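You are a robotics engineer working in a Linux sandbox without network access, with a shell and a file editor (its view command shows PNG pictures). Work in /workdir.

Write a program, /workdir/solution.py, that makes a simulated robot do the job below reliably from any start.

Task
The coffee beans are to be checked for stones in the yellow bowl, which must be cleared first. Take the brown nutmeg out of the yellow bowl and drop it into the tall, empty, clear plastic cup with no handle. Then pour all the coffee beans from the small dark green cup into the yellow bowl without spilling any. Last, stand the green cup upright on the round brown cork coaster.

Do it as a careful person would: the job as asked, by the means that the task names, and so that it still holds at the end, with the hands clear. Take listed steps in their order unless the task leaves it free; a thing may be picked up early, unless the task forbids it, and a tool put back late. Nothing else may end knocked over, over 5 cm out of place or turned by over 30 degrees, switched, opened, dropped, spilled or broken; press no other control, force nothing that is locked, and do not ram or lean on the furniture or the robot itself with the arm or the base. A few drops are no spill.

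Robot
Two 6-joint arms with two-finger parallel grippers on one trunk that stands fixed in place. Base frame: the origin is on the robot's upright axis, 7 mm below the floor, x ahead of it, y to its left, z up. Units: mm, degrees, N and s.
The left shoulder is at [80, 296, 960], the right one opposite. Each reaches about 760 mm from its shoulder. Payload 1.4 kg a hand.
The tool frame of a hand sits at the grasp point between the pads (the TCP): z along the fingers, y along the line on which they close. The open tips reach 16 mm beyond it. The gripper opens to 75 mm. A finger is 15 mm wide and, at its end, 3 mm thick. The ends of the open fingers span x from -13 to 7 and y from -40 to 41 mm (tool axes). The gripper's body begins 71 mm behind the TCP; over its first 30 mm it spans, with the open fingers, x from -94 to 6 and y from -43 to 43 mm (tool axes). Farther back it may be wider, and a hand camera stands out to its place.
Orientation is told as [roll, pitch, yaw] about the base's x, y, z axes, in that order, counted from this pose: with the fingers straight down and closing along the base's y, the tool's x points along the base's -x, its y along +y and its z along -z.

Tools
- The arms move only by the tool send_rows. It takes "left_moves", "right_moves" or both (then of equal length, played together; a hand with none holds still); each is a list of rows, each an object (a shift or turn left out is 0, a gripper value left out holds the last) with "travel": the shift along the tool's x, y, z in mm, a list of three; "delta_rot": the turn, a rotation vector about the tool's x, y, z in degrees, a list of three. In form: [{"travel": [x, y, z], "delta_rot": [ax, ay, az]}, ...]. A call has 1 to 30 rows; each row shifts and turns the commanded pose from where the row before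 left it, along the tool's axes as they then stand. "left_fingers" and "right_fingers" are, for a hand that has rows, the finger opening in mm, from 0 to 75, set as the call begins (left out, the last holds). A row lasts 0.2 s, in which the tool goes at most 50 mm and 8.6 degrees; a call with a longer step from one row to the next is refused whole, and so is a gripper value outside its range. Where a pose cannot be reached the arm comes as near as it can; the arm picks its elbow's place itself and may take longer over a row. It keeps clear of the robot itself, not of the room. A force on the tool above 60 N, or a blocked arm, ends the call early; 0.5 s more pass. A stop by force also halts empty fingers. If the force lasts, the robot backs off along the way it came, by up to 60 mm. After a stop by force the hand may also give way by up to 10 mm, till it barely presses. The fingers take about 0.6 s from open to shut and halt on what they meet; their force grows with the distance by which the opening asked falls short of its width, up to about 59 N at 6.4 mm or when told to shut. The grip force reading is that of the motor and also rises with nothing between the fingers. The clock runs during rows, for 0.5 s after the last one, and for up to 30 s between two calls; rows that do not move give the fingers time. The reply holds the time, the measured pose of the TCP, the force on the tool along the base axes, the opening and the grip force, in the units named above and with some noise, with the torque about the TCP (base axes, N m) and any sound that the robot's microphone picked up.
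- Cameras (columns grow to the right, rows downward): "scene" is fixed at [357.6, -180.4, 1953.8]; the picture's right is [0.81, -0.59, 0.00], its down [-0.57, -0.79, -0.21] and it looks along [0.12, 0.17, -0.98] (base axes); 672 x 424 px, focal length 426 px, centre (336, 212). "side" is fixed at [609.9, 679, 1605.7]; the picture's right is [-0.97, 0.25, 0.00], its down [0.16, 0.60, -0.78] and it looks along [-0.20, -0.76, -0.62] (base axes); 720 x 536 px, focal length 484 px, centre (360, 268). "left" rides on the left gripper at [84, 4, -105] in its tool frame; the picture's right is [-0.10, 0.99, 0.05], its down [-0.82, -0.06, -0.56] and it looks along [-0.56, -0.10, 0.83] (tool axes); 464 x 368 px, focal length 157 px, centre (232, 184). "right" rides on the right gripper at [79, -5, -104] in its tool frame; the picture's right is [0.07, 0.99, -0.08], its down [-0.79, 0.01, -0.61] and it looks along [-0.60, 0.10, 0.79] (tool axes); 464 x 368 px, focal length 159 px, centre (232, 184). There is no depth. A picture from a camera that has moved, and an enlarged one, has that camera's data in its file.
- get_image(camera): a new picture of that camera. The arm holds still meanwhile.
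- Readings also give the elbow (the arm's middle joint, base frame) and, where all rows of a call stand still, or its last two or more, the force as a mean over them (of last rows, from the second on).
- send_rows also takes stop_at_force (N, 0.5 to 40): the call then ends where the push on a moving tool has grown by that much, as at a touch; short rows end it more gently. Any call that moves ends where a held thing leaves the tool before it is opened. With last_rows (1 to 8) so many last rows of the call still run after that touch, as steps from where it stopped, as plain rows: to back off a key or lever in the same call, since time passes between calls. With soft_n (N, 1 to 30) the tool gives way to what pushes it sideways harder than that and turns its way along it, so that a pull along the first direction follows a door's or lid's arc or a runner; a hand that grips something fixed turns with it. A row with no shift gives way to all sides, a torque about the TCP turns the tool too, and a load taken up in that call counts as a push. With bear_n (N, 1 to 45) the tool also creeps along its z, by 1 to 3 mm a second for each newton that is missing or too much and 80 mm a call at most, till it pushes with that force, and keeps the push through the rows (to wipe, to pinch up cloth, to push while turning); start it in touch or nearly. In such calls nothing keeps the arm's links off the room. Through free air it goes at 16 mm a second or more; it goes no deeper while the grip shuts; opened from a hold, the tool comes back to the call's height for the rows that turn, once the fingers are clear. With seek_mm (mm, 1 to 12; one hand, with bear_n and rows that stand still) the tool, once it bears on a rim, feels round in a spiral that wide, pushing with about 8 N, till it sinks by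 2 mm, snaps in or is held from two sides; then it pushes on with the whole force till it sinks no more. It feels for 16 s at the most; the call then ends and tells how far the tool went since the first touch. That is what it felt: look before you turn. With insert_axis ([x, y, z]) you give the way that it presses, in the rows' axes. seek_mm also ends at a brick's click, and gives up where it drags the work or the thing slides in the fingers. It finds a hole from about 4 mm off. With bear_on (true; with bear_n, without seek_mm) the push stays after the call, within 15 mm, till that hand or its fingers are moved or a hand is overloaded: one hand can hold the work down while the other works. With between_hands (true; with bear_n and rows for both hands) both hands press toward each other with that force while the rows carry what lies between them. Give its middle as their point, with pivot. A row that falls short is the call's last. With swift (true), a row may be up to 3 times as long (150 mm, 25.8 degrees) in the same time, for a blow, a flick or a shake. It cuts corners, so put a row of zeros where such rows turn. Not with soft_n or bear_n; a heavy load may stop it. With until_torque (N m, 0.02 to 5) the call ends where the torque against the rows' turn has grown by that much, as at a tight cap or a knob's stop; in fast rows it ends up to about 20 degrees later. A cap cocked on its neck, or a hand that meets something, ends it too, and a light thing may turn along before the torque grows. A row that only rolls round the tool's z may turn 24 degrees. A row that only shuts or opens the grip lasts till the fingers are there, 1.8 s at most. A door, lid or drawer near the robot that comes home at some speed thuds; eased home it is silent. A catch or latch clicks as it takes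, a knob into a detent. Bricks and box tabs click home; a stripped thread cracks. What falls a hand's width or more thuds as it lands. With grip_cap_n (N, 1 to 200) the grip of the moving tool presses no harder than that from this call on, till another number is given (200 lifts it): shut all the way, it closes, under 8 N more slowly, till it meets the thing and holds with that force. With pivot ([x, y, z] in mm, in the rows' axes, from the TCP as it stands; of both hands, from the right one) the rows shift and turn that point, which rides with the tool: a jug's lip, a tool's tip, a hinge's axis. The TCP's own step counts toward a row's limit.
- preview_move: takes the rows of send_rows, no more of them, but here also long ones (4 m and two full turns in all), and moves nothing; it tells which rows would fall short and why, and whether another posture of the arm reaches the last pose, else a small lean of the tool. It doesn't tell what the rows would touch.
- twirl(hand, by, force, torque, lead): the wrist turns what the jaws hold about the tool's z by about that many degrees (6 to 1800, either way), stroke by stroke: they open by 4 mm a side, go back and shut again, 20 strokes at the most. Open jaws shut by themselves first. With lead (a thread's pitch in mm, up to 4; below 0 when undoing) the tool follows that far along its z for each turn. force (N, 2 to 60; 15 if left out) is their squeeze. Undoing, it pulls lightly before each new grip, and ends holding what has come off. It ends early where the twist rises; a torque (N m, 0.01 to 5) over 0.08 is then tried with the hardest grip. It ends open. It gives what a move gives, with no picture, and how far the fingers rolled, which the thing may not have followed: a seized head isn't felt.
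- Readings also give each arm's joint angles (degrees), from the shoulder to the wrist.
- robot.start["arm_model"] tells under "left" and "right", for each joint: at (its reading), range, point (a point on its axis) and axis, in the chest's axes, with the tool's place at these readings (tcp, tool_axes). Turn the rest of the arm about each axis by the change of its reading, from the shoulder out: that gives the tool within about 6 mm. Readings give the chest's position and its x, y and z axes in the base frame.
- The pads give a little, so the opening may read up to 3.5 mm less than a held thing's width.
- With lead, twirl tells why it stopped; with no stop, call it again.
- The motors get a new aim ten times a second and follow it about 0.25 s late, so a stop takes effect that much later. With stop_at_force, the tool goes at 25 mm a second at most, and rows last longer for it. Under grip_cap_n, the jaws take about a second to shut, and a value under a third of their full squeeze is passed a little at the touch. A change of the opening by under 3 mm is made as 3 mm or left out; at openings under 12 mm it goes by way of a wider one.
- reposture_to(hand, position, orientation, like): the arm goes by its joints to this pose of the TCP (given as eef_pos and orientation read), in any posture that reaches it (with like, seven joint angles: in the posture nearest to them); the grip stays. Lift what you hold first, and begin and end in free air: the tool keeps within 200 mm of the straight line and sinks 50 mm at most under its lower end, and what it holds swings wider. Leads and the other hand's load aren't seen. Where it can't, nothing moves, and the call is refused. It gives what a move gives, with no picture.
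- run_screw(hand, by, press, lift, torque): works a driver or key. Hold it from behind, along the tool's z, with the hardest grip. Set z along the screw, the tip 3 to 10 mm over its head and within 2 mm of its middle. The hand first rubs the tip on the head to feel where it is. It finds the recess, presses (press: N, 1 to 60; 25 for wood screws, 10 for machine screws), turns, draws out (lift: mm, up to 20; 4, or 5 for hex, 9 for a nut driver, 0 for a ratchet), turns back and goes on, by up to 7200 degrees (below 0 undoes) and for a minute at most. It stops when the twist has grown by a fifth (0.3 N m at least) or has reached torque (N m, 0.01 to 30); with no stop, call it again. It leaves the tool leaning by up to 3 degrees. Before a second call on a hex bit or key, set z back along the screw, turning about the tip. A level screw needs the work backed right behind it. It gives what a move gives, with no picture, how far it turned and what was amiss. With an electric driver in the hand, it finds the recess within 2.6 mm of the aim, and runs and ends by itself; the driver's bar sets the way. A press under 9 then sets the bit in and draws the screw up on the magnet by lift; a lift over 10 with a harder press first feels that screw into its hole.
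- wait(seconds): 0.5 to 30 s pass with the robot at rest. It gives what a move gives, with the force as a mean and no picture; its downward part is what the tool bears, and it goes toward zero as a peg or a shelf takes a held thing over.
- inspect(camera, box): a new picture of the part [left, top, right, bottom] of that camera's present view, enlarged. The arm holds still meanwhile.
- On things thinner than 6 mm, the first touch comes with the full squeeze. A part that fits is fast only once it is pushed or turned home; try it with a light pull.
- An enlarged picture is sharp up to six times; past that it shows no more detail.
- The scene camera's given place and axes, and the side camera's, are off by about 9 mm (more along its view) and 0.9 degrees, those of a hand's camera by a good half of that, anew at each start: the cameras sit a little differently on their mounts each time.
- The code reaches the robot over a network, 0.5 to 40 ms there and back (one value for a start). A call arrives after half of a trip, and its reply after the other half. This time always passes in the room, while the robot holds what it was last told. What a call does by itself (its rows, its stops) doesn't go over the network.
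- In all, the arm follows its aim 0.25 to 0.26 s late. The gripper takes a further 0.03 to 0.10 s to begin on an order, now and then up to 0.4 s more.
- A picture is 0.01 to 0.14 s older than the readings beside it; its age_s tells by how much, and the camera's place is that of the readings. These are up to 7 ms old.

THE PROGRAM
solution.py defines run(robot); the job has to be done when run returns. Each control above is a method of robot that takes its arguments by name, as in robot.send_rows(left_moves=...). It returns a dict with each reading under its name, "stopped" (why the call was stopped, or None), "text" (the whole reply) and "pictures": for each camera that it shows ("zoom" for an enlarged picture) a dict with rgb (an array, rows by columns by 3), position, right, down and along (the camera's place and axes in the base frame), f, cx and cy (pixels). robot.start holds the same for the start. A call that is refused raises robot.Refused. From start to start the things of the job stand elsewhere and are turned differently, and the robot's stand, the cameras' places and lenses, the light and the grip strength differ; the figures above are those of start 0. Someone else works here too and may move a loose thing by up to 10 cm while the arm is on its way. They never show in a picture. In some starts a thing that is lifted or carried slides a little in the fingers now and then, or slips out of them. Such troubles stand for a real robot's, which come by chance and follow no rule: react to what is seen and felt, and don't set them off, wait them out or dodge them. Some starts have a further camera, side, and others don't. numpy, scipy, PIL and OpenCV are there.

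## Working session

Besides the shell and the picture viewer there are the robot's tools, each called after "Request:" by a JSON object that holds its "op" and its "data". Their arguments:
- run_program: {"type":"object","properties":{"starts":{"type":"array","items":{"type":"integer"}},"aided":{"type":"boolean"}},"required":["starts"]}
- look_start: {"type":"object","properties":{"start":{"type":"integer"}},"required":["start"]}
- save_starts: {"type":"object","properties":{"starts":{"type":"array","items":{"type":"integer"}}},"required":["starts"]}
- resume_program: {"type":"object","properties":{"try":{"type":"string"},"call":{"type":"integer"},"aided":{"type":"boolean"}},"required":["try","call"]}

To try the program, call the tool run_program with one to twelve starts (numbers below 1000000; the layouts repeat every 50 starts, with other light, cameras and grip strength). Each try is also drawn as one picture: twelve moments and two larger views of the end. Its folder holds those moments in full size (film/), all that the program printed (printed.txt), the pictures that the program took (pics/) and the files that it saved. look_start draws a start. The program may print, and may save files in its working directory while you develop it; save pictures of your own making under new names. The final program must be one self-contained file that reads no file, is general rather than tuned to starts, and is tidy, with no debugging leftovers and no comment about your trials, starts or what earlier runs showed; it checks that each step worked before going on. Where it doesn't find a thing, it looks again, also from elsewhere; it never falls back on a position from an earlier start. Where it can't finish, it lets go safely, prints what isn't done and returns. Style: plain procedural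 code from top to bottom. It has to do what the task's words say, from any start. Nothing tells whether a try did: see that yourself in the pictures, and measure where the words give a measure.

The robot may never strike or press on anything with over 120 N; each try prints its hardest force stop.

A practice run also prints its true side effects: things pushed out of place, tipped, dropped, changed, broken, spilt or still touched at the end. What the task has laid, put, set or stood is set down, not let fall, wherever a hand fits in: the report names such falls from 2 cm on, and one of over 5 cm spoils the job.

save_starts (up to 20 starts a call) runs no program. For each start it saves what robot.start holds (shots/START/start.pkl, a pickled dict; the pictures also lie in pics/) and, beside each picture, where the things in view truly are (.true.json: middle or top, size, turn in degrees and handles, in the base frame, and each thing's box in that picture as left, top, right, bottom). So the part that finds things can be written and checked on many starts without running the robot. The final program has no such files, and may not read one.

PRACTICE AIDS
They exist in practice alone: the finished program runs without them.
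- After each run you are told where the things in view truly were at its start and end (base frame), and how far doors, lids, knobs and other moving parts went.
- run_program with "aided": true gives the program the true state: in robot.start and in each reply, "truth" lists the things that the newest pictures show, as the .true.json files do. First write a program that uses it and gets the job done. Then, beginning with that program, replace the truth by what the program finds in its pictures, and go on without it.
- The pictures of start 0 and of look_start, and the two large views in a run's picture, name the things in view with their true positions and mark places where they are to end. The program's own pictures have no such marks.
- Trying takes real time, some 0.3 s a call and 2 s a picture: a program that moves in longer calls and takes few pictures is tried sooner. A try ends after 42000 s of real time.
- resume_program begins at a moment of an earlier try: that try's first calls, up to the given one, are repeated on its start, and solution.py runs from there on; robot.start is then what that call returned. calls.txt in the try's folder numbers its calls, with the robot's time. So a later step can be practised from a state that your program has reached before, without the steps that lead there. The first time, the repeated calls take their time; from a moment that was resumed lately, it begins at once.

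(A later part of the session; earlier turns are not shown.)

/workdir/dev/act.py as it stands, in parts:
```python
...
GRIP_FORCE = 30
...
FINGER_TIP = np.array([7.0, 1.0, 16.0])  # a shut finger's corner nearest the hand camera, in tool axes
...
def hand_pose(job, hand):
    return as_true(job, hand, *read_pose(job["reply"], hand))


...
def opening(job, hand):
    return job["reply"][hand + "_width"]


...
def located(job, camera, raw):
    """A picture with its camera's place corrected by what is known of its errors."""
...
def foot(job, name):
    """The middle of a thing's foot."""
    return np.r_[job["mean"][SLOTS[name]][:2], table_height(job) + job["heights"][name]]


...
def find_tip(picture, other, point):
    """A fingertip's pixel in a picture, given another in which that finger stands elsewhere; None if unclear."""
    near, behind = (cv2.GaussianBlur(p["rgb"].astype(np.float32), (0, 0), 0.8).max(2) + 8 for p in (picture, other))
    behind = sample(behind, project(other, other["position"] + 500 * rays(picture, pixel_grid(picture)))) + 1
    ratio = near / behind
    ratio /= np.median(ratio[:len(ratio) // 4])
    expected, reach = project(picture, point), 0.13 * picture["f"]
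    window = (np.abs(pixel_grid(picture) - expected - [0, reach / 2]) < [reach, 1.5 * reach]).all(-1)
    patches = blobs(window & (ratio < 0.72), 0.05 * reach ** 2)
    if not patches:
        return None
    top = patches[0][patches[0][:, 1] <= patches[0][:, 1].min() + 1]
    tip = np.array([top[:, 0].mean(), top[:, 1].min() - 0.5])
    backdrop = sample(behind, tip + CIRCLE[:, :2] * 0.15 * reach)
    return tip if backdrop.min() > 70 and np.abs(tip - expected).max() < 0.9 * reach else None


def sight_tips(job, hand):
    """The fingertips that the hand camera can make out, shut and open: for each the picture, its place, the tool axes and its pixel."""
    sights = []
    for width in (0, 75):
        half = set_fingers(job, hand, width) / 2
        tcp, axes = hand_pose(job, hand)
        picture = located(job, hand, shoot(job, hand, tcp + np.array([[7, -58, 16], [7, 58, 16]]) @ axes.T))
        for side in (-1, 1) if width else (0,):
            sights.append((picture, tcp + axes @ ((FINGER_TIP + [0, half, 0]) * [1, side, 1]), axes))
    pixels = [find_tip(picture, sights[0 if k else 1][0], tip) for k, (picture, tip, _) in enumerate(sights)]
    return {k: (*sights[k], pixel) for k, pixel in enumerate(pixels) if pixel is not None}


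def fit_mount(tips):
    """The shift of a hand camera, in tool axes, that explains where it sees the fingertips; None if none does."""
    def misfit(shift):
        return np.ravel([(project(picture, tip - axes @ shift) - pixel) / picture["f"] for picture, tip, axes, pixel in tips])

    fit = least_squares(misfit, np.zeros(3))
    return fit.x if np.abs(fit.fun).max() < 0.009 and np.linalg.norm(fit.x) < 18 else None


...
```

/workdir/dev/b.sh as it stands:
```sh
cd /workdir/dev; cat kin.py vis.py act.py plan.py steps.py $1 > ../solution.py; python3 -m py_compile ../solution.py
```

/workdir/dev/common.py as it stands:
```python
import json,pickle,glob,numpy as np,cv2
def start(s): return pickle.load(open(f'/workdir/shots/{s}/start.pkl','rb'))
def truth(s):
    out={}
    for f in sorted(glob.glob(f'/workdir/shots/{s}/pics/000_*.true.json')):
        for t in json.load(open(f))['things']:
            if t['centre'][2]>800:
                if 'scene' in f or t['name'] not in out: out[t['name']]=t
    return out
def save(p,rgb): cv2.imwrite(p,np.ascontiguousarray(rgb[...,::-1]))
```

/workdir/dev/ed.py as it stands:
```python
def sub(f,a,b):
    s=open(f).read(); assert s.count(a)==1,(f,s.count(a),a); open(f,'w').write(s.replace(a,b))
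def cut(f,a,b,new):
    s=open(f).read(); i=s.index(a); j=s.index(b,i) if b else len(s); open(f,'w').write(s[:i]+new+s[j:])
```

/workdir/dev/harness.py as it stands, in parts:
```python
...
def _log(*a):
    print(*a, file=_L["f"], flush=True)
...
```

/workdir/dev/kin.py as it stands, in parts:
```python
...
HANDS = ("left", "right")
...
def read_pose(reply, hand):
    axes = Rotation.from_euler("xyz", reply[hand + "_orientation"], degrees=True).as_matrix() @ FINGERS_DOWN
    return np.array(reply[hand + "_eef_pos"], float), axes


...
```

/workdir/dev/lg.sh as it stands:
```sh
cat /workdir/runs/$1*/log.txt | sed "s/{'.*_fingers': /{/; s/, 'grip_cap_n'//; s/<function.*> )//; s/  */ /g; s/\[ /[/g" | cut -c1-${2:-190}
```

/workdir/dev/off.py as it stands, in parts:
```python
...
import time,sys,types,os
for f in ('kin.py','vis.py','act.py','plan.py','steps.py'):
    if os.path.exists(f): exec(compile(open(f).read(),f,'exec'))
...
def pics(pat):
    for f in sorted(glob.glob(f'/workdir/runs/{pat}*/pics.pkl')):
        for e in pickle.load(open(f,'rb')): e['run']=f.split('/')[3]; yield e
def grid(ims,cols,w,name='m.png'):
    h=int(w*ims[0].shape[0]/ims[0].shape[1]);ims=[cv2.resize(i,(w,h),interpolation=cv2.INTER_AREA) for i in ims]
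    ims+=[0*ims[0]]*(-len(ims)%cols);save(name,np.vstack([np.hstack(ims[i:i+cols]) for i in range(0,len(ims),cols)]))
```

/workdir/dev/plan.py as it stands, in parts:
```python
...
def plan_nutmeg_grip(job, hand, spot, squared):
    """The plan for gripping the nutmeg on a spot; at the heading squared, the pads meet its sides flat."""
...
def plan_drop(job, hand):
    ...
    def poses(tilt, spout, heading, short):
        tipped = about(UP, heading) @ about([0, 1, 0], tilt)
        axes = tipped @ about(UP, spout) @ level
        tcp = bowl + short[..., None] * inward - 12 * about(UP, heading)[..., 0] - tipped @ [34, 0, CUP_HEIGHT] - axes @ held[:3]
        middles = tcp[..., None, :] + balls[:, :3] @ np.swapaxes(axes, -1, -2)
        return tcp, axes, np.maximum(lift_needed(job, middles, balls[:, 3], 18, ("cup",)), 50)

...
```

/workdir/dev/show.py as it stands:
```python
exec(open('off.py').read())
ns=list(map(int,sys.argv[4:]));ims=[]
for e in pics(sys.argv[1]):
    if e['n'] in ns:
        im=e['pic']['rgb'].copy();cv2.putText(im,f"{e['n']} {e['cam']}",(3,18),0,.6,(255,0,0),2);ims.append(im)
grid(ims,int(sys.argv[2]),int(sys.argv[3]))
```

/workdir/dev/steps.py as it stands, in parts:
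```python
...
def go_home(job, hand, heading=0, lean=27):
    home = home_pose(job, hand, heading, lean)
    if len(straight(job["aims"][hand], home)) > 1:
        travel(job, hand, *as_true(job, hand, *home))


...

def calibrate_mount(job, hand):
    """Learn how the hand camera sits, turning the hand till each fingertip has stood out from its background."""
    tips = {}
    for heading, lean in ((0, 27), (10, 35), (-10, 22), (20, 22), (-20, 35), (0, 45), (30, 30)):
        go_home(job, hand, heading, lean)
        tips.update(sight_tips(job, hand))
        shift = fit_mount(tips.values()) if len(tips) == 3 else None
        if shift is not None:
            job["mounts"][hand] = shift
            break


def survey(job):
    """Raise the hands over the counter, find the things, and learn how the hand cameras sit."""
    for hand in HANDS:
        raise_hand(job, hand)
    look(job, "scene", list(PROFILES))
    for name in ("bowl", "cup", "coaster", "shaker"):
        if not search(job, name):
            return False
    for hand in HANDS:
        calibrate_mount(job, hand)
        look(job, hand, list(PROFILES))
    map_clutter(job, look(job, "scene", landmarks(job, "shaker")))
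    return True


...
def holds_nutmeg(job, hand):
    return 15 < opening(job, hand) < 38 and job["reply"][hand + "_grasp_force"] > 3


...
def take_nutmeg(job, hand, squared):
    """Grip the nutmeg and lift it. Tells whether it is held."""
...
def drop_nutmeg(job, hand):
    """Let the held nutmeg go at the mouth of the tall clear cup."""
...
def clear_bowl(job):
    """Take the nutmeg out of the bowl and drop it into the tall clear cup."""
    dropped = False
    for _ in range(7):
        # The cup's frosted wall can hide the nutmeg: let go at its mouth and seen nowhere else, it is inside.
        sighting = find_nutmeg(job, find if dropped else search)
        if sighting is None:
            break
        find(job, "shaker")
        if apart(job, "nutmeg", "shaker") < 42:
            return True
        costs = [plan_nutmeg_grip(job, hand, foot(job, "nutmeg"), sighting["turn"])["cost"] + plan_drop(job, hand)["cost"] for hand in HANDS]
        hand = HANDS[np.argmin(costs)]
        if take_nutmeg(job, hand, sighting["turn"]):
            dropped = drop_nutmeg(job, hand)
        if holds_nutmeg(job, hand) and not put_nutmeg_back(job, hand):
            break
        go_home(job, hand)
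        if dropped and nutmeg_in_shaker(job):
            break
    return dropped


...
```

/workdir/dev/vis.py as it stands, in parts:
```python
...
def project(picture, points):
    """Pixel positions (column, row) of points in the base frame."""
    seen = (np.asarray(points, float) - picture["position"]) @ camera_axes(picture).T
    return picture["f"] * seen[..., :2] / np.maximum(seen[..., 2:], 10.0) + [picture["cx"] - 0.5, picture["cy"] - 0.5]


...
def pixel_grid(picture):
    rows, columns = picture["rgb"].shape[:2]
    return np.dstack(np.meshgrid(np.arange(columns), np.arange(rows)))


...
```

```bash
cd /workdir/dev && sh lg.sh 027_start1041 150 | awk '/== survey/{exit} 1' | grep -v "== travel" | tail -42 | cut -c1-110; cat > t21.py <<'E'
exec(open('off.py').read())
for d in sorted(glob.glob(f'../runs/{sys.argv[1]}*')):
    es=list(pics(d.split('/')[-1]));job=es[-1]['job']
    print(d[-4:],job['mounts'],[sum(1 for e in es if e['cam']==h and not e['job']['clutter']) for h in HANDS])
E
python3 t21.py 027; python3 show.py 027_start1041 3 560 57 60 59
```

```text
#1 l t3 n10 [269 301 1100] e [0 1 0] q [0 -22 95 80 90 0] F 5 w 75.0 
#2 r t5 n10 [269 -301 1100] e [-1 -1 0] q [0 -22 95 80 90 -1] F 5 w 75.0 
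#3 LOOK scene bowl(0.98)[476.5 -83.5]x1.001 cup(0.98)[588.8 82.5]x0.997 coaster(0.97)[443.7 179.5]x0.990 z 878
#4 LOOK scene bowl(0.99)[480.5 -83.2]x1.001 cup(0.95)[591.3 81.7]x0.997 coaster(1.00)[447.7 180.5]x0.991 z 878
 == find (bowl) -> . 0.2s
#5 LOOK scene cup(0.97)[591.2 80.1]x0.997 bowl(1.01)[479.5 -85.7]x1.001 coaster(1.03)[446.9 177.6]x0.984 z 877
 == find (cup) -> . 0.3s
#6 LOOK scene coaster(0.98)[444.9 178.4]x0.983 bowl(1.02)[478.1 -84.6]x1.001 cup(1.06)[589.9 80.1]x0.997 z 877
 == find (coaster) -> . 0.2s
#7 LOOK scene shaker(0.73)[493. -233.4]x1.000 bowl(0.99)[475.5 -86.2]x1.002 cup(0.97)[587.8 79.3]x0.995 coaste
 == find (shaker) -> . 0.5s
#8 l t8 n2 [269 300 1100] e [0 0 0] q [0 -22 95 80 90 0] F 1 w 0.0 0 
#10 l t9 n2 [269 300 1100] e [0 0 0] q [0 -22 95 80 90 0] F 2 w 75.0 75 
 == calibrate_mount (left) -> None 0.1s
#12 LOOK left bowl(0.79)[484.9 -76.2]x1.001 coaster(0.96)[453.5 188.8]x0.984 z 877.2 err [1.1 2.4 -0.4 -6.8 -6
#13 r t11 n2 [269 -301 1100] e [-1 -1 0] q [0 -22 95 80 90 -1] F 2 w 0.0 0 
#15 r t12 n2 [269 -301 1100] e [-1 -1 0] q [0 -22 95 80 90 -1] F 2 w 75.0 75 
#17 r t14 n5 [270 -300 1100] e [0 0 0] q [-4 -28 101 73 82 -11] F 2 w 75.0 
#18 r t16 n2 [270 -300 1100] e [0 0 0] q [-4 -28 101 73 82 -12] F 3 w 0.0 0 
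#20 r t17 n2 [270 -300 1100] e [0 0 0] q [-4 -28 101 73 82 -12] F 0 w 75.0 75 
#22 r t19 n7 [270 -300 1100] e [0 0 0] q [1 -17 91 85 94 10] F 3 w 75.0 
#23 r t21 n2 [269 -300 1100] e [0 0 0] q [1 -17 90 85 94 10] F 2 w 0.0 0 
#25 r t22 n2 [270 -301 1099] e [0 -1 -1] q [1 -17 90 85 94 10] F 2 w 75.0 75 
#27 r t24 n8 [270 -301 1100] e [0 -1 0] q [-2 -16 90 86 82 -21] F 4 w 75.0 
#28 r t26 n2 [270 -300 1100] e [0 0 0] q [-2 -16 90 86 82 -21] F 2 w 0.0 0 
#30 r t27 n2 [270 -300 1100] e [0 0 0] q [-2 -16 90 86 82 -21] F 1 w 75.0 75 
#32 r t30 n11 [270 -299 1099] e [0 1 -1] q [8 -27 100 75 106 23] F 3 w 75.0 
#33 r t32 n2 [270 -299 1099] e [1 1 -1] q [8 -27 100 75 106 23] F 2 w 0.0 0 
#35 r t33 n2 [270 -300 1099] e [0 0 -1] q [8 -27 100 75 106 23] F 1 w 75.0 75 
#37 r t36 n8 [270 -300 1100] e [0 0 0] q [0 -38 110 63 90 0] F 4 w 75.0 
#38 r t37 n2 [270 -300 1099] e [0 0 -1] q [0 -38 110 63 90 0] F 0 w 0.0 0 
#40 r t38 n2 [270 -300 1099] e [0 0 -1] q [0 -38 110 63 90 0] F 1 w 75.0 75 
#42 r t41 n11 [270 -300 1100] e [0 0 0] q [-7 -21 95 82 72 -33] F 4 w 75.0 
#43 r t43 n2 [270 -300 1100] e [0 0 0] q [-8 -21 95 82 72 -34] F 2 w 0.0 0 
#45 r t44 n2 [269 -300 1100] e [0 0 0] q [-8 -21 95 82 72 -34] F 1 w 74.7 75 
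 == calibrate_mount (right) -> None 1.9s
#47 LOOK right bowl(0.92)[482. -78.5]x1.003 coaster(1.15)[451.5 186.3]x0.984 z 879.3 err [-0.9 2. 1.2 3.1 3.3 
#48 LOOK scene shaker(0.73)[497.8 -226.2]x1.000 bowl(0.98)[481.4 -78.8]x1.004 cup(0.98)[595.4 86.9]x0.995 coas
1037 {'left': array([-5.5, -1.7,  2.4]), 'right': array([-8.1,  1.4, 10.9])} [3, 3]
1038 {'left': array([4. , 2.1, 2.8]), 'right': array([-2.3, -0.8,  4.4])} [5, 5]
1039 {'left': array([-0.2, -2. ,  0. ]), 'right': array([1.1, 3.2, 6.7])} [3, 3]
1040 {'left': array([ 8.2,  0.1, -2.9]), 'right': array([-2.8,  0.2, -0.4])} [3, 5]
1041 {'left': array([-7.1, -1.9,  2.7]), 'right': array([0., 0., 0.])} [3, 15]
1042 {'left': array([ 2.5, -1.8,  3.5]), 'right': array([-3.5, -4.5,  7.2])} [3, 3]
1043 {'left': array([-9.6, -6. , 10.1]), 'right': array([-5.2,  4.9,  9.3])} [3, 5]
1044 {'left': array([ 0.9, -0.1, -2.1]), 'right': array([ 0.8, -3.3,  4.3])} [3, 3]
1045 {'left': array([-5.1, -0.1,  6.4]), 'right': array([-4. ,  1.4,  2.2])} [3, 3]
1046 {'left': array([-1.1, -0.6, -2.9]), 'right': array([-5., -0.,  1.])} [3, 3]
1047 {'left': array([ 5.8, -4.7,  3.6]), 'right': array([ 1.1, -2.9,  4.6])} [3, 3]
1048 {'left': array([-2. ,  6.6,  3.3]), 'right': array([ 3.4, -4.3, -0.2])} [3, 3]
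```

View /workdir/dev/m.png

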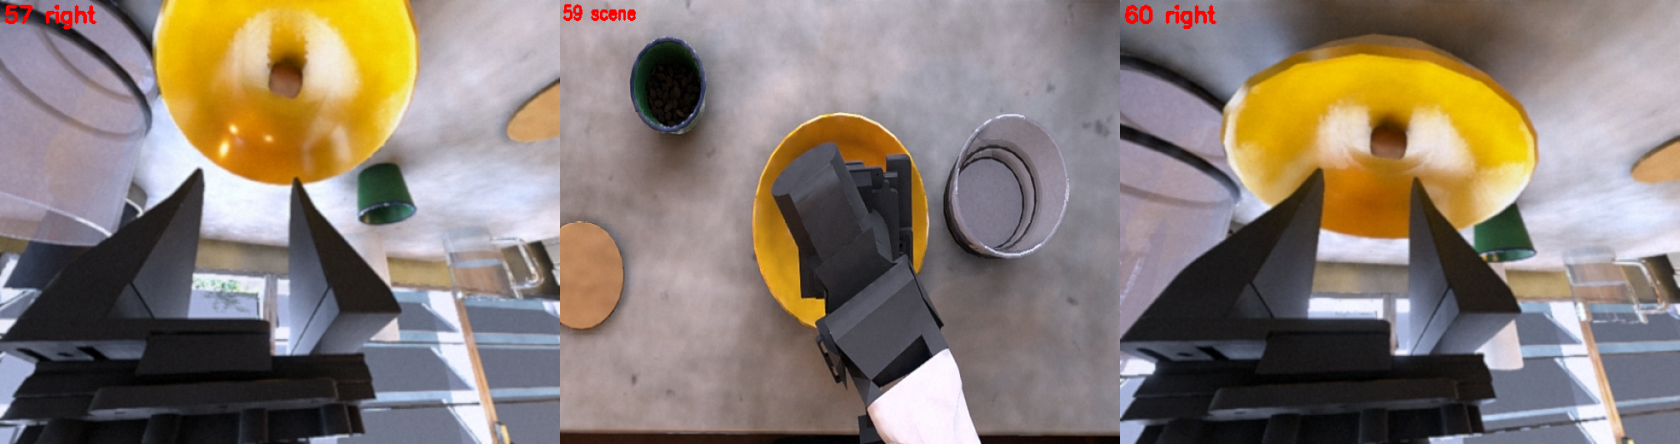

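```bash
cd /workdir/dev && cat > t22.py <<'E'
exec(open('off.py').read())
hand=sys.argv[2]
es=[e for e in pics(sys.argv[1]) if e['cam']==hand and not e['job']['clutter']][:-1];ims=[]
for a,b in zip(es[::2],es[1::2]):
    sights=[]
    for e in (a,b):
        job=e['job'];half=opening(job,hand)/2;tcp,axes=hand_pose(job,hand);p=located(job,hand,e['pic'])
        for side in (-1,1) if half>5 else (0,): sights.append((p,tcp+axes@((FINGER_TIP+[0,half,0])*[1,side,1]),axes))
    px=[find_tip(p,sights[0 if k else 1][0],t) for k,(p,t,_) in enumerate(sights)]
    print([None if x is None else ((x-project(s[0],s[1]))/s[0]['f']*100).round(1).tolist() for x,s in zip(px,sights)],end=' ')
    if all(x is not None for x in px):
        tips=[(*s,x) for s,x in zip(sights,px)]
        f=least_squares(lambda sh:np.ravel([(project(p,t-ax@sh)-x)/p['f'] for p,t,ax,x in tips]),np.zeros(3));print(f.x,np.abs(f.fun).max()*1000,end='')
    print()
    for p,ks in((sights[0][0],[0]),(sights[1][0],[1,2])):
        im=p['rgb'].copy()
        for k in ks:
            cv2.circle(im,tuple(project(p,sights[k][1]).astype(int).tolist()),4,(0,255,0),1)
            if px[k] is not None: cv2.circle(im,tuple(px[k].astype(int).tolist()),4,(255,0,0),2)
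        ims.append(im)
grid(ims[:8],4,400)
E
python3 t22.py 027_start1041 right; python3 t21.py 02 | python3 -c "
import sys,re,numpy as np
v=np.array([[float(x) for x in m.split(',')] for l in sys.stdin for m in re.findall(r'array\(\[([^\]]*)\]',l)]);print(len(v),v.mean(0),v.std(0),np.sort(np.linalg.norm(v,axis=1))[[0,1,2,3,-5,-4,-3,-2,-1]])"
```

```text
[[-6.3, -6.7], None, [0.6, -5.6]] 
[[-6.2, -6.2], None, [0.8, -5.1]] 
[[-6.1, -6.6], None, None] 
[None, None, None] 
[[-6.3, -6.4], None, [0.5, -5.3]] 
[None, None, [0.8, -5.5]] 
[None, None, [0.7, -5.4]] 
102 [-0.8754902  -0.53431373  3.02647059] [4.81628032 2.96461138 5.28894382] [ 0.          1.02956301  1.25698051  1.68226038 15.31828972 15.40811475
 15.49612855 15.62593997 17.71581215]
```

View /workdir/dev/m.png

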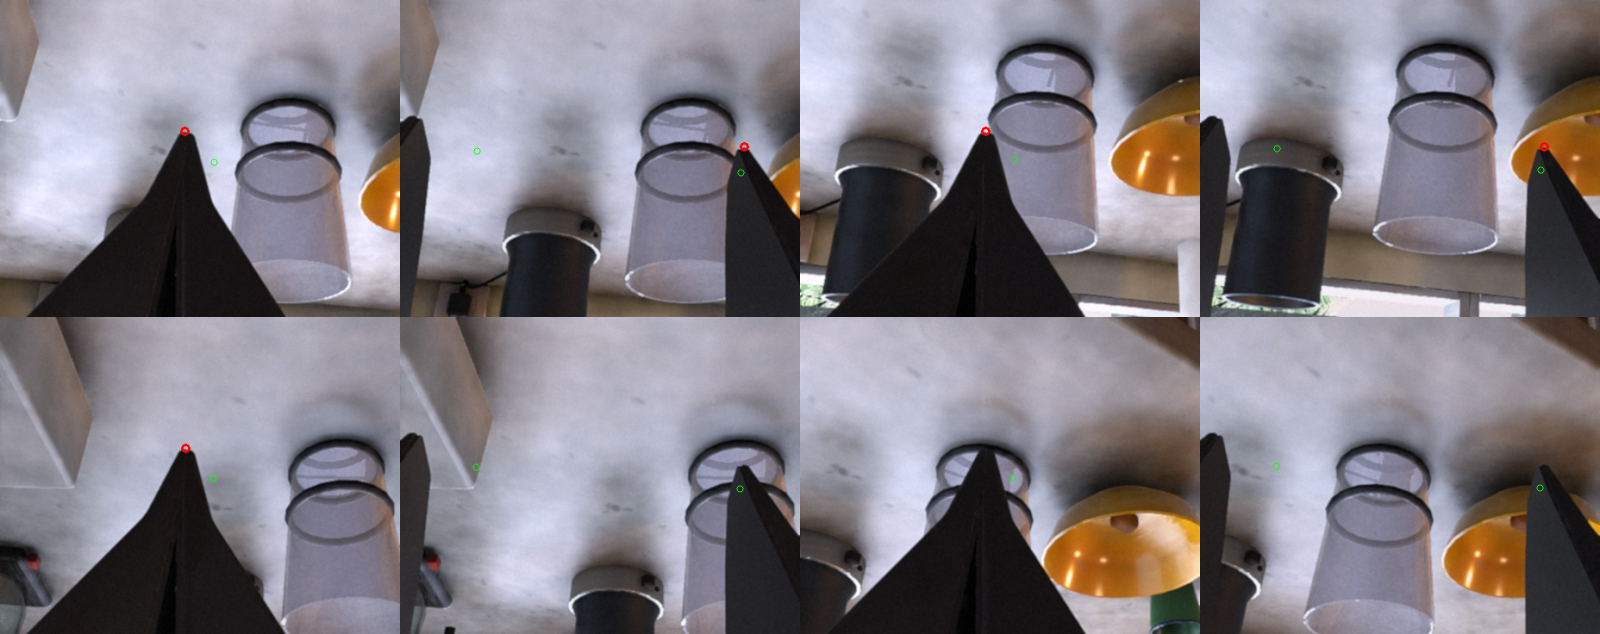

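```bash
cd /workdir/dev && python3 - <<'E'
from ed import *
sub('act.py','expected, reach = project(picture, point), 0.13 * picture["f"]','expected, reach = project(picture, point), 0.22 * picture["f"]')
sub('act.py','window = (np.abs(pixel_grid(picture) - expected - [0, reach / 2]) < [reach, 1.5 * reach]).all(-1)','window = (np.abs(pixel_grid(picture) - expected - [0, 0.2 * reach]) < [reach, 1.2 * reach]).all(-1)')
sub('act.py','0.05 * reach ** 2)','0.018 * reach ** 2)')
sub('act.py','CIRCLE[:, :2] * 0.15 * reach)','CIRCLE[:, :2] * 0.09 * reach)')
sub('act.py','[[7, -58, 16], [7, 58, 16]]','[[7, -72, 16], [7, 72, 16]]')
sub('act.py','np.linalg.norm(fit.x) < 18 else None','np.linalg.norm(fit.x) < 40 else None')
cut('steps.py','def calibrate_mount','def survey','''def calibrate_mount(job, hand):
    """Learn how the hand camera sits, turning the hand till each fingertip has stood out from its background."""
    tips = {}
    for heading, lean in ((0, 27), (10, 35), (-10, 22), (20, 22), (-20, 35), (0, 45), (30, 30)):
        go_home(job, hand, heading, lean)
        tips.update(sight_tips(job, hand))
        shift = fit_mount(tips.values()) if len(tips) > 1 else None
        if shift is not None and len(tips) == 3:
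            break
    if shift is not None:
        job["mounts"][hand] = shift


''')
E
python3 t22.py 027_start1041 right
cat > t23.py <<'E'
exec(open('off.py').read())
for d in sorted(glob.glob('../runs/02[1-7]*')):
  al=list(pics(d.split('/')[-1]))
  for hand in HANDS:
    es=[e for e in al if e['cam']==hand and not e['job']['clutter']][:-1];tips={};sh=None
    for i,(a,b) in enumerate(zip(es[::2],es[1::2])):
        sights=[]
        for e in (a,b):
            job=e['job'];half=opening(job,hand)/2;tcp,axes=hand_pose(job,hand);p=located(job,hand,e['pic'])
            for side in (-1,1) if half>5 else (0,): sights.append((p,tcp+axes@((FINGER_TIP+[0,half,0])*[1,side,1]),axes))
        px=[find_tip(p,sights[0 if k else 1][0],t) for k,(p,t,_) in enumerate(sights)]
        tips.update({k:(*sights[k],x) for k,x in enumerate(px) if x is not None})
        sh=fit_mount(tips.values()) if len(tips)>1 else None
        if sh is not None and len(tips)==3: break
    old=al[-1]['job']['mounts'][hand]
    if sh is None or np.linalg.norm(sh-old)>.5 or i+1!=len(es)//2 or len(tips)<3: print(d[-4:],hand,old,sh,i+1,len(es)//2,len(tips))
E
python3 t23.py; sh lg.sh 027_start1040 150 | awk '/^#159 /{f=1} /^#216 /{exit} f' | grep -v "LOOK" | cut -c1-130
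```

```text
[[-6.3, -6.7], [-14.2, -7.8], [0.6, -5.6]] [-18.7   7.7  18.4] 2.4335606243246386
[[-6.2, -6.2], [-14.2, -7.4], [0.8, -5.1]] [-18.4   7.6  19. ] 2.7689359391433905
[[-6.1, -6.6], [-14.1, -7.7], None] 
[None, [-14.1, -7.4], None] 
[[-6.3, -6.4], [-14.4, -7.5], [0.5, -5.3]] [-18.4   7.9  18.7] 2.509251967581617
[None, [-14.2, -7.7], [0.8, -5.5]] 
[None, [-14.0, -7.8], [0.7, -5.4]] 
1018 right [-2.6 -7.   9.4] [-2.7 -7.   9.3] 1 1 2
1019 right [ 1.  -1.3  7.6] [ 1.  -1.3  7.9] 1 1 2
1024 right [ 7.1  2.7 -4.8] [ 6.5  2.8 -4. ] 2 2 3
1032 left [-10.6  -5.7  13. ] [-10.7  -5.7  13.4] 1 5 3
1041 right [0. 0. 0.] [-18.7   7.7  18.4] 1 7 3
#159 l t203 n2 [269 299 1100] e [-1 -1 0] q [0 -22 95 80 90 0] F 2 w 75.0 75 
#160 l t208 n22 [457 -38 980] e [-1 0 -2] q [41 17 104 0 92 -2] F 2 w 75.0 
 == travel (left,[449.9 -33.7 985.6],arr) -> True 0.3s
#163 l t210 n5 [434 -96 980] e [1 0 -1] q [48 21 97 2 93 -1] F 4 w 75.0 
 == travel (left,[424.8 -90. 985.7],arr) -> True 0.3s
 == approach (left,cup,f) -> {cost:8.05,goal:([459.5 -124.4 923.1],arr),start:([425.9 -90.7 985.6],arr)} 1.4s
#166 l t212 n4 [439 -100 944] e [1 0 0] q [48 25 101 -6 93 -2] F 2 w 75.0 
#168 l t213 n1 [440 -101 941] e [0 1 -3] q [47 26 100 -6 92 -2] F 5 w 75.0 
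#169 l t214 n5 [468 -132 917] e [-2 -1 -3] q [47 36 90 -6 92 -2] F 8 w 75.0 
#171 l t215 n1 [469 -130 918] e [0 1 -3] q [47 36 90 -5 92 -2] F 2 w 75.0 
#172 l t216 n1 [470 -131 921] e [0 0 -3] q [47 36 89 -4 92 -2] F 2 w 75.0 
#173 l t218 n5 [470 -132 922] e [0 0 -2] q [47 36 89 -4 92 -2] F 0 w 67.5 0 
#174 l t219 n3 [470 -131 950] e [0 0 0] q [47 34 86 1 92 -2] F 2 w 67.5 
 == measure_held_cup () -> True [40.9 0. 27.7 -49. 0. -29.2] 0.1s
 == take_cup (left,[40.3 0. 30.2 -0.9 0. -0.5]) -> True 1.7s
 == choose_stopover (left,[40.9 0. 27.7 -0.9 0. -0.5],list16) -> (42.70,[488. -64. 873.2]) 2.5s
#176 l t225 n11 [496 -68 982] e [1 0 1] q [41 27 89 5 91 -3] F 5 w 67.5 
 == travel (left,[485.8 -62.2 982.5],arr) -> True 0.4s
 == measure_held_cup () -> True [40.6 0. 27. -48.8 0. -29.4] 0.1s
 == approach (left,bowl,f) -> {cost:7.29,goal:([486.3 -62.6 921.9],arr),start:([486.3 -62.6 981.9],arr)} 0.7s
#180 l t226 n3 [495 -69 939] e [0 -1 1] q [41 30 94 -3 91 -3] F 2 w 67.5 
#181 l t228 n5 [496 -68 922] e [0 0 3] q [41 31 97 -7 91 -3] F 1 w 67.5 
#182 l t229 n2 [496 -68 920] e [0 0 5] q [41 31 97 -8 91 -3] F 1 w 67.5 
#183 l t230 n2 [497 -70 920] e [1 -1 9] q [41 31 98 -9 91 -3] F 2 w 67.5 
#184 l t231 n3 [497 -70 920] e [1 -1 9] q [41 31 98 -9 91 -3] F 2 w 75.0 75 
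#185 l t233 n7 [464 -42 948] e [1 -1 -1] q [41 20 107 -8 90 -3] F 4 w 75.0 
#186 l t234 n3 [458 -36 989] e [1 0 -1] q [41 16 104 0 90 -3] F 3 w 75.0 
 == lower_and_let_go (0.00) -> True 0.2s
 == set_cup_down ([488. -64. 873.2]) -> True 0.9s
#188 l t239 n22 [270 301 1101] e [0 1 1] q [0 -21 94 80 90 0] F 2 w 75.0 
 == travel (left,[261.2 305.5 1104. ],arr) -> True 0.3s
 == find (cup) -> . 0.3s
 == find (coaster) -> . 0.1s
 == off_centre () -> 371.05 0.1s
 == choose_grip (list16) -> (39.48,left,[40.3 0. 30.2 -0.9 0. -0.5]) 0.1s
#191 l t241 n2 [270 301 1101] e [0 1 1] q [0 -21 94 80 90 0] F 2 w 75.0 75 
#192 l t246 n22 [458 -37 981] e [-1 1 -1] q [41 16 104 0 91 -3] F 2 w 75.0 
 == travel (left,[449.7 -32. 985.9],arr) -> True 0.3s
 == approach (left,cup,f) -> {cost:7.55,goal:([485. -62.7 923.5],arr),start:([448.5 -32. 986. ],arr)} 0.7s
#195 l t248 n4 [463 -42 944] e [0 1 1] q [41 20 108 -9 91 -3] F 3 w 75.0 
#197 l t249 n1 [463 -43 940] e [0 0 -2] q [41 21 108 -9 91 -3] F 6 w 75.0 
#198 l t250 n5 [494 -68 918] e [-1 2 0] q [41 31 98 -9 91 -3] F 6 w 75.0 
#200 l t251 n1 [490 -65 916] e [-2 3 -5] q [41 30 99 -9 91 -3] F 7 w 75.0 
#201 l t252 n1 [492 -69 922] e [-1 1 -3] q [41 30 98 -8 91 -3] F 4 w 75.0 
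#202 l t253 n5 [492 -69 923] e [-1 1 -2] q [41 30 98 -8 91 -3] F 3 w 67.8 0 
#203 l t254 n3 [492 -68 953] e [0 1 2] q [41 28 95 -3 91 -3] F 3 w 67.8 
 == measure_held_cup () -> True [41.9 0. 30.8 -49. 0. -29.2] 0.1s
 == take_cup (left,[40.3 0. 30.2 -0.9 0. -0.5]) -> True 1.0s
#205 l t260 n22 [734 195 991] e [-1 0 2] q [10 60 31 28 94 -1] F 3 w 67.8 
 == travel (left,[726.7 200. 991.4],arr) -> True 0.4s
 == measure_held_cup () -> True [41.8 0. 31. -49.1 0. -29. ] 0.1s
 == approach (left,coaster,f) -> None 0.6s
 == set_cup_down () -> False 0.6s
 == find (coaster) -> . 1.2s
 == choose_stopover (left,[41.8 0. 31. -0.9 0. -0.5],list16) -> (78.17,[656. 176. 874.2]) 2.4s
#215 l t267 n11 [660 171 981] e [0 -1 0] q [13 38 72 12 93 -2] F 10 w 67.8 
 == travel (left,[650.6 176.9 986. ],arr) -> True 0.4s
```

```bash
cd /workdir/dev && python3 - <<'E'
from ed import *
sub('steps.py','''    dropped = False
    for _ in range(7):''','''    dropped, misses = False, dict.fromkeys(HANDS, 0)
    for _ in range(7):''')
sub('steps.py','''        costs = [plan_nutmeg_grip(job, hand, foot(job, "nutmeg"), sighting["turn"])["cost"] + plan_drop(job, hand)["cost"] for hand in HANDS]
        hand = HANDS[np.argmin(costs)]
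        if take_nutmeg(job, hand, sighting["turn"]):
            dropped = drop_nutmeg(job, hand)
''','''        grips = {hand: plan_nutmeg_grip(job, hand, foot(job, "nutmeg"), sighting["turn"]) for hand in HANDS}
        hand = min(HANDS, key=lambda side: grips[side]["cost"] + plan_drop(job, side)["cost"] + 25 * misses[side] ** 2)
        if take_nutmeg(job, hand, sighting["turn"]):
            dropped = drop_nutmeg(job, hand)
        else:
            misses[hand] += 1
''')
E
cat > inject.py <<'E'


# ======== fault injection
import os as _os, re as _re
_send = send
_I = {"done": False}
def send(job, hand, poses, **options):
    robot = job["robot"]
    mode = _I.setdefault("mode", MODES[int(sum(abs(v) for v in robot.start["pictures"]["scene"]["position"]) * 10) % len(MODES)])
    nut = holds_nutmeg(job, hand); cup = job["holder"] == hand
    _I["poured"] = _I.get("poured") or (cup and (hand_pose(job, hand)[1] @ job["held"][3:])[2] < 0)
    hit = {"A": nut, "B": nut and len(poses) > 9, "C": cup, "D": cup and _I["poured"] and (hand_pose(job, hand)[1] @ job["held"][3:])[2] > 0.97}[mode]
    if hit and not _I["done"] and not options:
        _I["done"] = True; print("INJECT", mode); _log("  == INJECT", mode, "-> False")
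        _send(job, hand, poses[:max(2, int(len(poses) * 0.5))])
        _send(job, hand, [job["aims"][hand]] * 3, **{hand + "_fingers": min(75, opening(job, hand) + 12)}, grip_cap_n=GRIP_FORCE)
        _send(job, hand, [job["aims"][hand]] * 2, **{hand + "_fingers": 0}, grip_cap_n=GRIP_FORCE)
        job["aims"][hand] = job["sent"][hand] = read_pose(job["reply"], hand)
        return False
    return _send(job, hand, poses, **options)
E
echo 'MODES="B"' > mode.py; sh b.sh "harness.py inject.py mode.py"
```

```text
(no output)
```

Request:
{"op": "run_program", "data": {"starts": [1041]}}

```text
start 1041: the program ran to its end; ended at 149 s after 114 calls; force stops 0; side effects: none; picture: runs/028_start1041/film.png
truly, at the start (base frame, mm): nutmeg middle [493.0, -69.0, 889.0], turned -91.0 degrees; shaker cup middle [510.0, -217.0, 951.0], turned 8.0 degrees; coffee bean cup middle [602.0, 96.0, 909.0], turned 13.0 degrees; yellow bowl middle [493.0, -69.0, 907.0], turned -91.0 degrees; coaster middle [460.0, 197.0, 879.0], turned 155.0 degrees; coffee tin middle [502.0, 501.0, 921.0], turned -73.0 degrees; glass middle [372.0, -241.0, 624.0], turned 146.0 degrees; tall glass middle [384.0, 178.0, 644.0], turned 15.0 degrees; plate middle [484.0, 402.0, 664.0], turned -50.0 degrees; plate middle [483.0, 402.0, 658.0], turned 39.0 degrees; plate middle [483.0, 402.0, 652.0], turned -125.0 degrees; glass middle [425.0, -159.0, 624.0], turned 104.0 degrees; plate middle [484.0, 402.0, 646.0], turned -26.0 degrees; plate middle [483.0, 402.0, 640.0], turned 127.0 degrees; ramekin middle [391.0, -372.0, 599.0], turned -82.0 degrees; plate middle [484.0, 402.0, 635.0], turned -101.0 degrees
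truly, at the end (base frame, mm): 
truly, parts that move: milk frother switch slides from 0 (shut) to 16 (open) mm: 0 at the start, 0 to 0 on the way, 0 at the end; milk frother whisk turns from 0 (shut) to 360 (open) degrees: 0 at the start, 0 to 0 on the way, 0 at the end; coffee maker switch slides from 0 (shut) to 16 (open) mm: 0 at the start, 0 to 0 on the way, 0 at the end
INJECT B
```

```bash
cd /workdir/dev && python3 an2.py 028 900
```

```text
1041 | #12 coaster jump 14; #17 cup jump 21; #18 shaker jump 20; #36 INJECTB=F; #38 #38 r t36 n3 [ 484 -107 1092] e [-1 -1 -2] q [ 26  21  60  61 100  23] F 7 w 39.3 39.3  ['heard: thud']; #39 travel(right,[=F; #39 approach(right,shaker,=N; #39 drop_nutmeg(right)=F; takeLp; #85 w68.7>67.8; pour; #98 w67.8>66.6; #106 e[1,-2,11]; #107 e[1,-3,15]; #108 e[1,-2,16]; off3
```

View /workdir/runs/028_start1041/film.png

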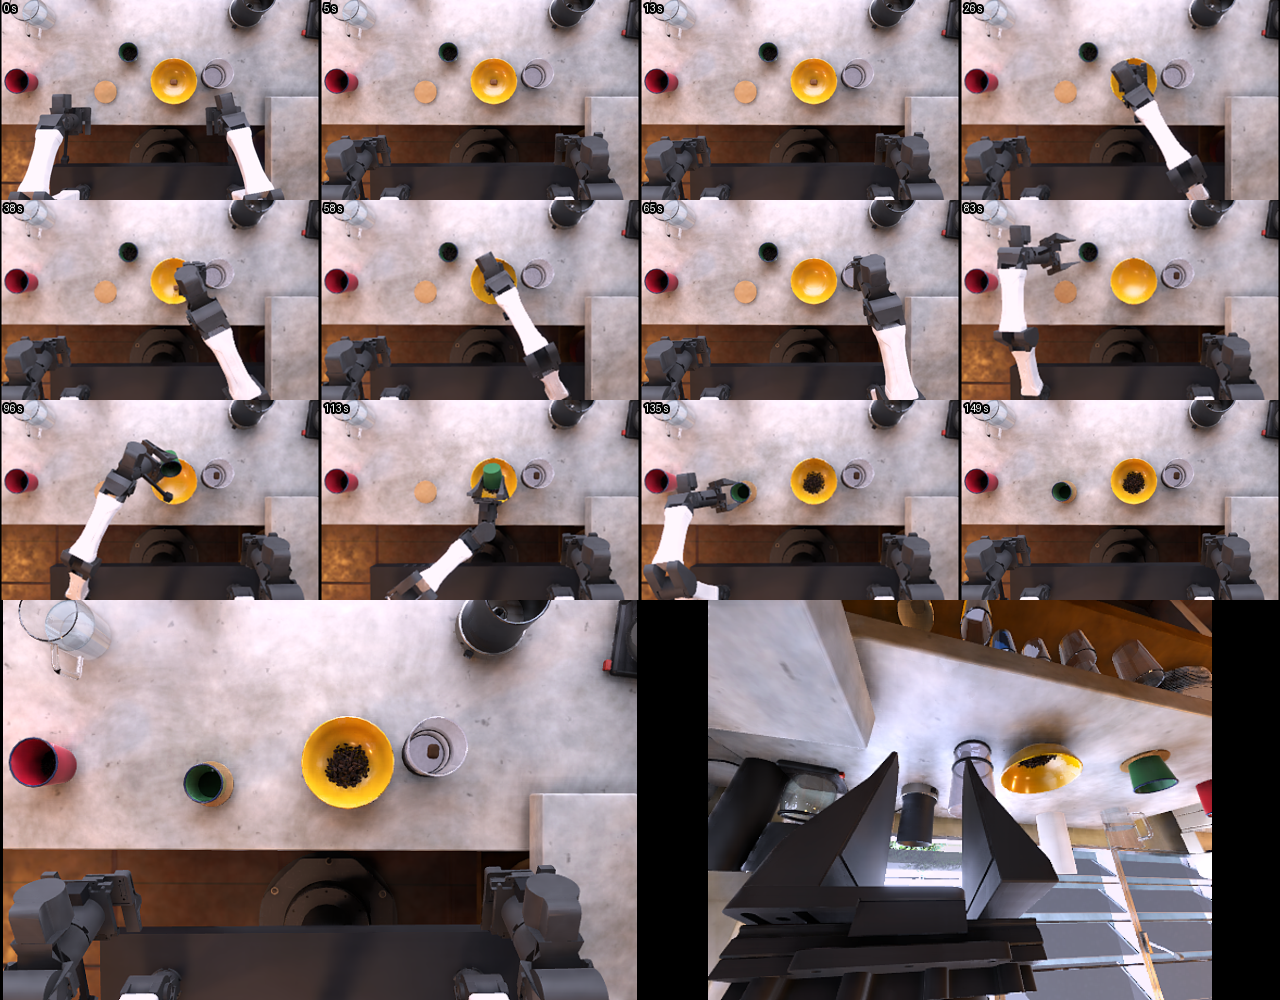

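```bash
cd /workdir/dev && sed -i 's/len(poses) \* 0.5/len(poses) * 0.58/' inject.py; sh b.sh "harness.py inject.py mode.py"
```

```text
(no output)
```

Request:
{"op": "run_program", "data": {"starts": [1042,1043]}}

```text
start 1042: the program ran to its end; ended at 155 s after 142 calls; force stops 0; side effects: none; picture: runs/029_start1042/film.png
truly, at the start (base frame, mm): nutmeg middle [548.0, -92.0, 894.0], turned -97.0 degrees; shaker cup middle [383.0, -324.0, 955.0], turned 7.0 degrees; coffee bean cup middle [442.0, 125.0, 913.0], turned 171.0 degrees; yellow bowl middle [548.0, -92.0, 911.0], turned -97.0 degrees; coaster middle [616.0, 181.0, 883.0], turned -117.0 degrees; microwave door middle [192.0, -676.0, 1106.0], turned to 0.0 degrees (shut 0.0, open 100.0); coffee tin middle [616.0, 473.0, 925.0], turned -79.0 degrees; plate middle [547.0, 315.0, 667.0], turned -56.0 degrees; plate middle [546.0, 315.0, 662.0], turned 33.0 degrees; plate middle [546.0, 315.0, 656.0], turned -131.0 degrees
truly, at the end (base frame, mm): nutmeg middle [378.0, -340.0, 894.0], turned 47.0 degrees; shaker cup middle [383.0, -324.0, 955.0], turned 7.0 degrees; coffee bean cup middle [620.0, 183.0, 919.0], turned -174.0 degrees; yellow bowl middle [549.0, -92.0, 911.0], turned -97.0 degrees; coaster middle [619.0, 181.0, 883.0], turned -117.0 degrees; microwave door middle [192.0, -676.0, 1106.0], turned to 0.0 degrees (shut 0.0, open 100.0); coffee tin middle [616.0, 473.0, 925.0], turned -79.0 degrees
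truly, parts that move: microwave door turns from 0 (shut) to 100 (open) degrees: 0 at the start, 0 to 0 on the way, 0 at the end; milk frother switch slides from 0 (shut) to 16 (open) mm: 0 at the start, 0 to 0 on the way, 0 at the end; coffee maker switch slides from 0 (shut) to 16 (open) mm: 0 at the start, 0 to 0 on the way, 0 at the end
INJECT B

start 1043: the program ran to its end; ended at 194 s after 169 calls; force stops 0; side effects: none; picture: runs/029_start1043/film.png
truly, at the start (base frame, mm): nutmeg middle [586.0, -2.0, 900.0], turned -94.0 degrees; shaker cup middle [508.0, -278.0, 962.0], turned 30.0 degrees; coffee bean cup middle [677.0, 224.0, 920.0], turned 66.0 degrees; yellow bowl middle [586.0, -2.0, 918.0], turned -94.0 degrees; coaster middle [571.0, 278.0, 890.0], turned -166.0 degrees; glass middle [459.0, -285.0, 635.0], turned 106.0 degrees; ramekin middle [426.0, -405.0, 610.0], turned -86.0 degrees; tall glass middle [496.0, 178.0, 655.0], turned -33.0 degrees; plate middle [563.0, 362.0, 674.0], turned -53.0 degrees; plate middle [563.0, 362.0, 669.0], turned 36.0 degrees; glass middle [494.0, -185.0, 635.0], turned 102.0 degrees; plate middle [563.0, 362.0, 663.0], turned -128.0 degrees; plate middle [563.0, 363.0, 657.0], turned -30.0 degrees; tall glass middle [561.0, -300.0, 655.0], turned -147.0 degrees; glass middle [427.0, -100.0, 635.0], turned 81.0 degrees; plate middle [562.0, 362.0, 651.0], turned 123.0 degrees
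truly, at the end (base frame, mm): nutmeg middle [518.0, -294.0, 904.0], turned -36.0 degrees; shaker cup middle [508.0, -278.0, 962.0], turned 30.0 degrees; coffee bean cup middle [566.0, 279.0, 926.0], turned 66.0 degrees; yellow bowl middle [586.0, -2.0, 918.0], turned -94.0 degrees; coaster middle [571.0, 278.0, 890.0], turned -166.0 degrees; microwave door middle [254.0, -644.0, 1113.0], turned to 0.0 degrees (shut 0.0, open 100.0); microwave time dial middle [7.0, -600.0, 1118.0], turned to -0.0 degrees (shut 0.0, open 330.0); microwave stop button middle [28.0, -611.0, 1021.0], slid to -0.0 (shut 0.0, open 2.0); microwave start button middle [-15.0, -608.0, 1021.0], slid to -0.0 (shut 0.0, open 2.0)
truly, parts that move: microwave door turns from 0 (shut) to 100 (open) degrees: 0 at the start, 0 to 0 on the way, 0 at the end; milk frother switch slides from 0 (shut) to 16 (open) mm: 0 at the start, 0 to 0 on the way, 0 at the end; microwave time dial turns from 0 (shut) to 330 (open) degrees: -0 at the start, -0 to -0 on the way, -0 at the end; microwave stop button slides from 0 (shut) to 2 (open) mm: -0 at the start, -0 to -0 on the way, -0 at the end; microwave start button slides from 0 (shut) to 2 (open) mm: -0 at the start, -0 to -0 on the way, -0 at the end; coffee maker switch slides from 0 (shut) to 16 (open) mm: 0 at the start, 0 to 0 on the way, 0 at the end
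INJECT B
```

```bash
cd /workdir/dev && python3 an2.py 029 900; echo 'MODES="CD"' > mode.py; sh b.sh "harness.py inject.py mode.py"
```

```text
1042 | #17 bowl jump 20; #17 cup jump 21; #17 coaster jump 22; #23 shaker jump 18; #39 INJECTB=F; #41 #41 r t39 n3 [ 480 -231 1078] e [ 0  1 -1] q [ 12  18  64  67 105  25] F 1 w 38.1 38.2  ['heard: thud']; #42 travel(right,[=F; #42 approach(right,shaker,=N; #42 drop_nutmeg(right)=F; #84 nutmeg_in_shaker()=F; #94 find(nutmeg)=N; takeLp; pour; #125 w67.5>66.0; #128 w66.0>65.1; off7
1043 | #23 shaker jump 14; #39 INJECTB=F; #41 #41 r t39 n3 [ 546 -166 1091] e [-2 -2 -3] q [ 20  27  54  56 108  22] F 7 w 36.8 37.0  ['heard: thud']; #42 travel(right,[=F; #42 approach(right,shaker,=N; #42 drop_nutmeg(right)=F; takeLr; takeLp; pour; off3
```

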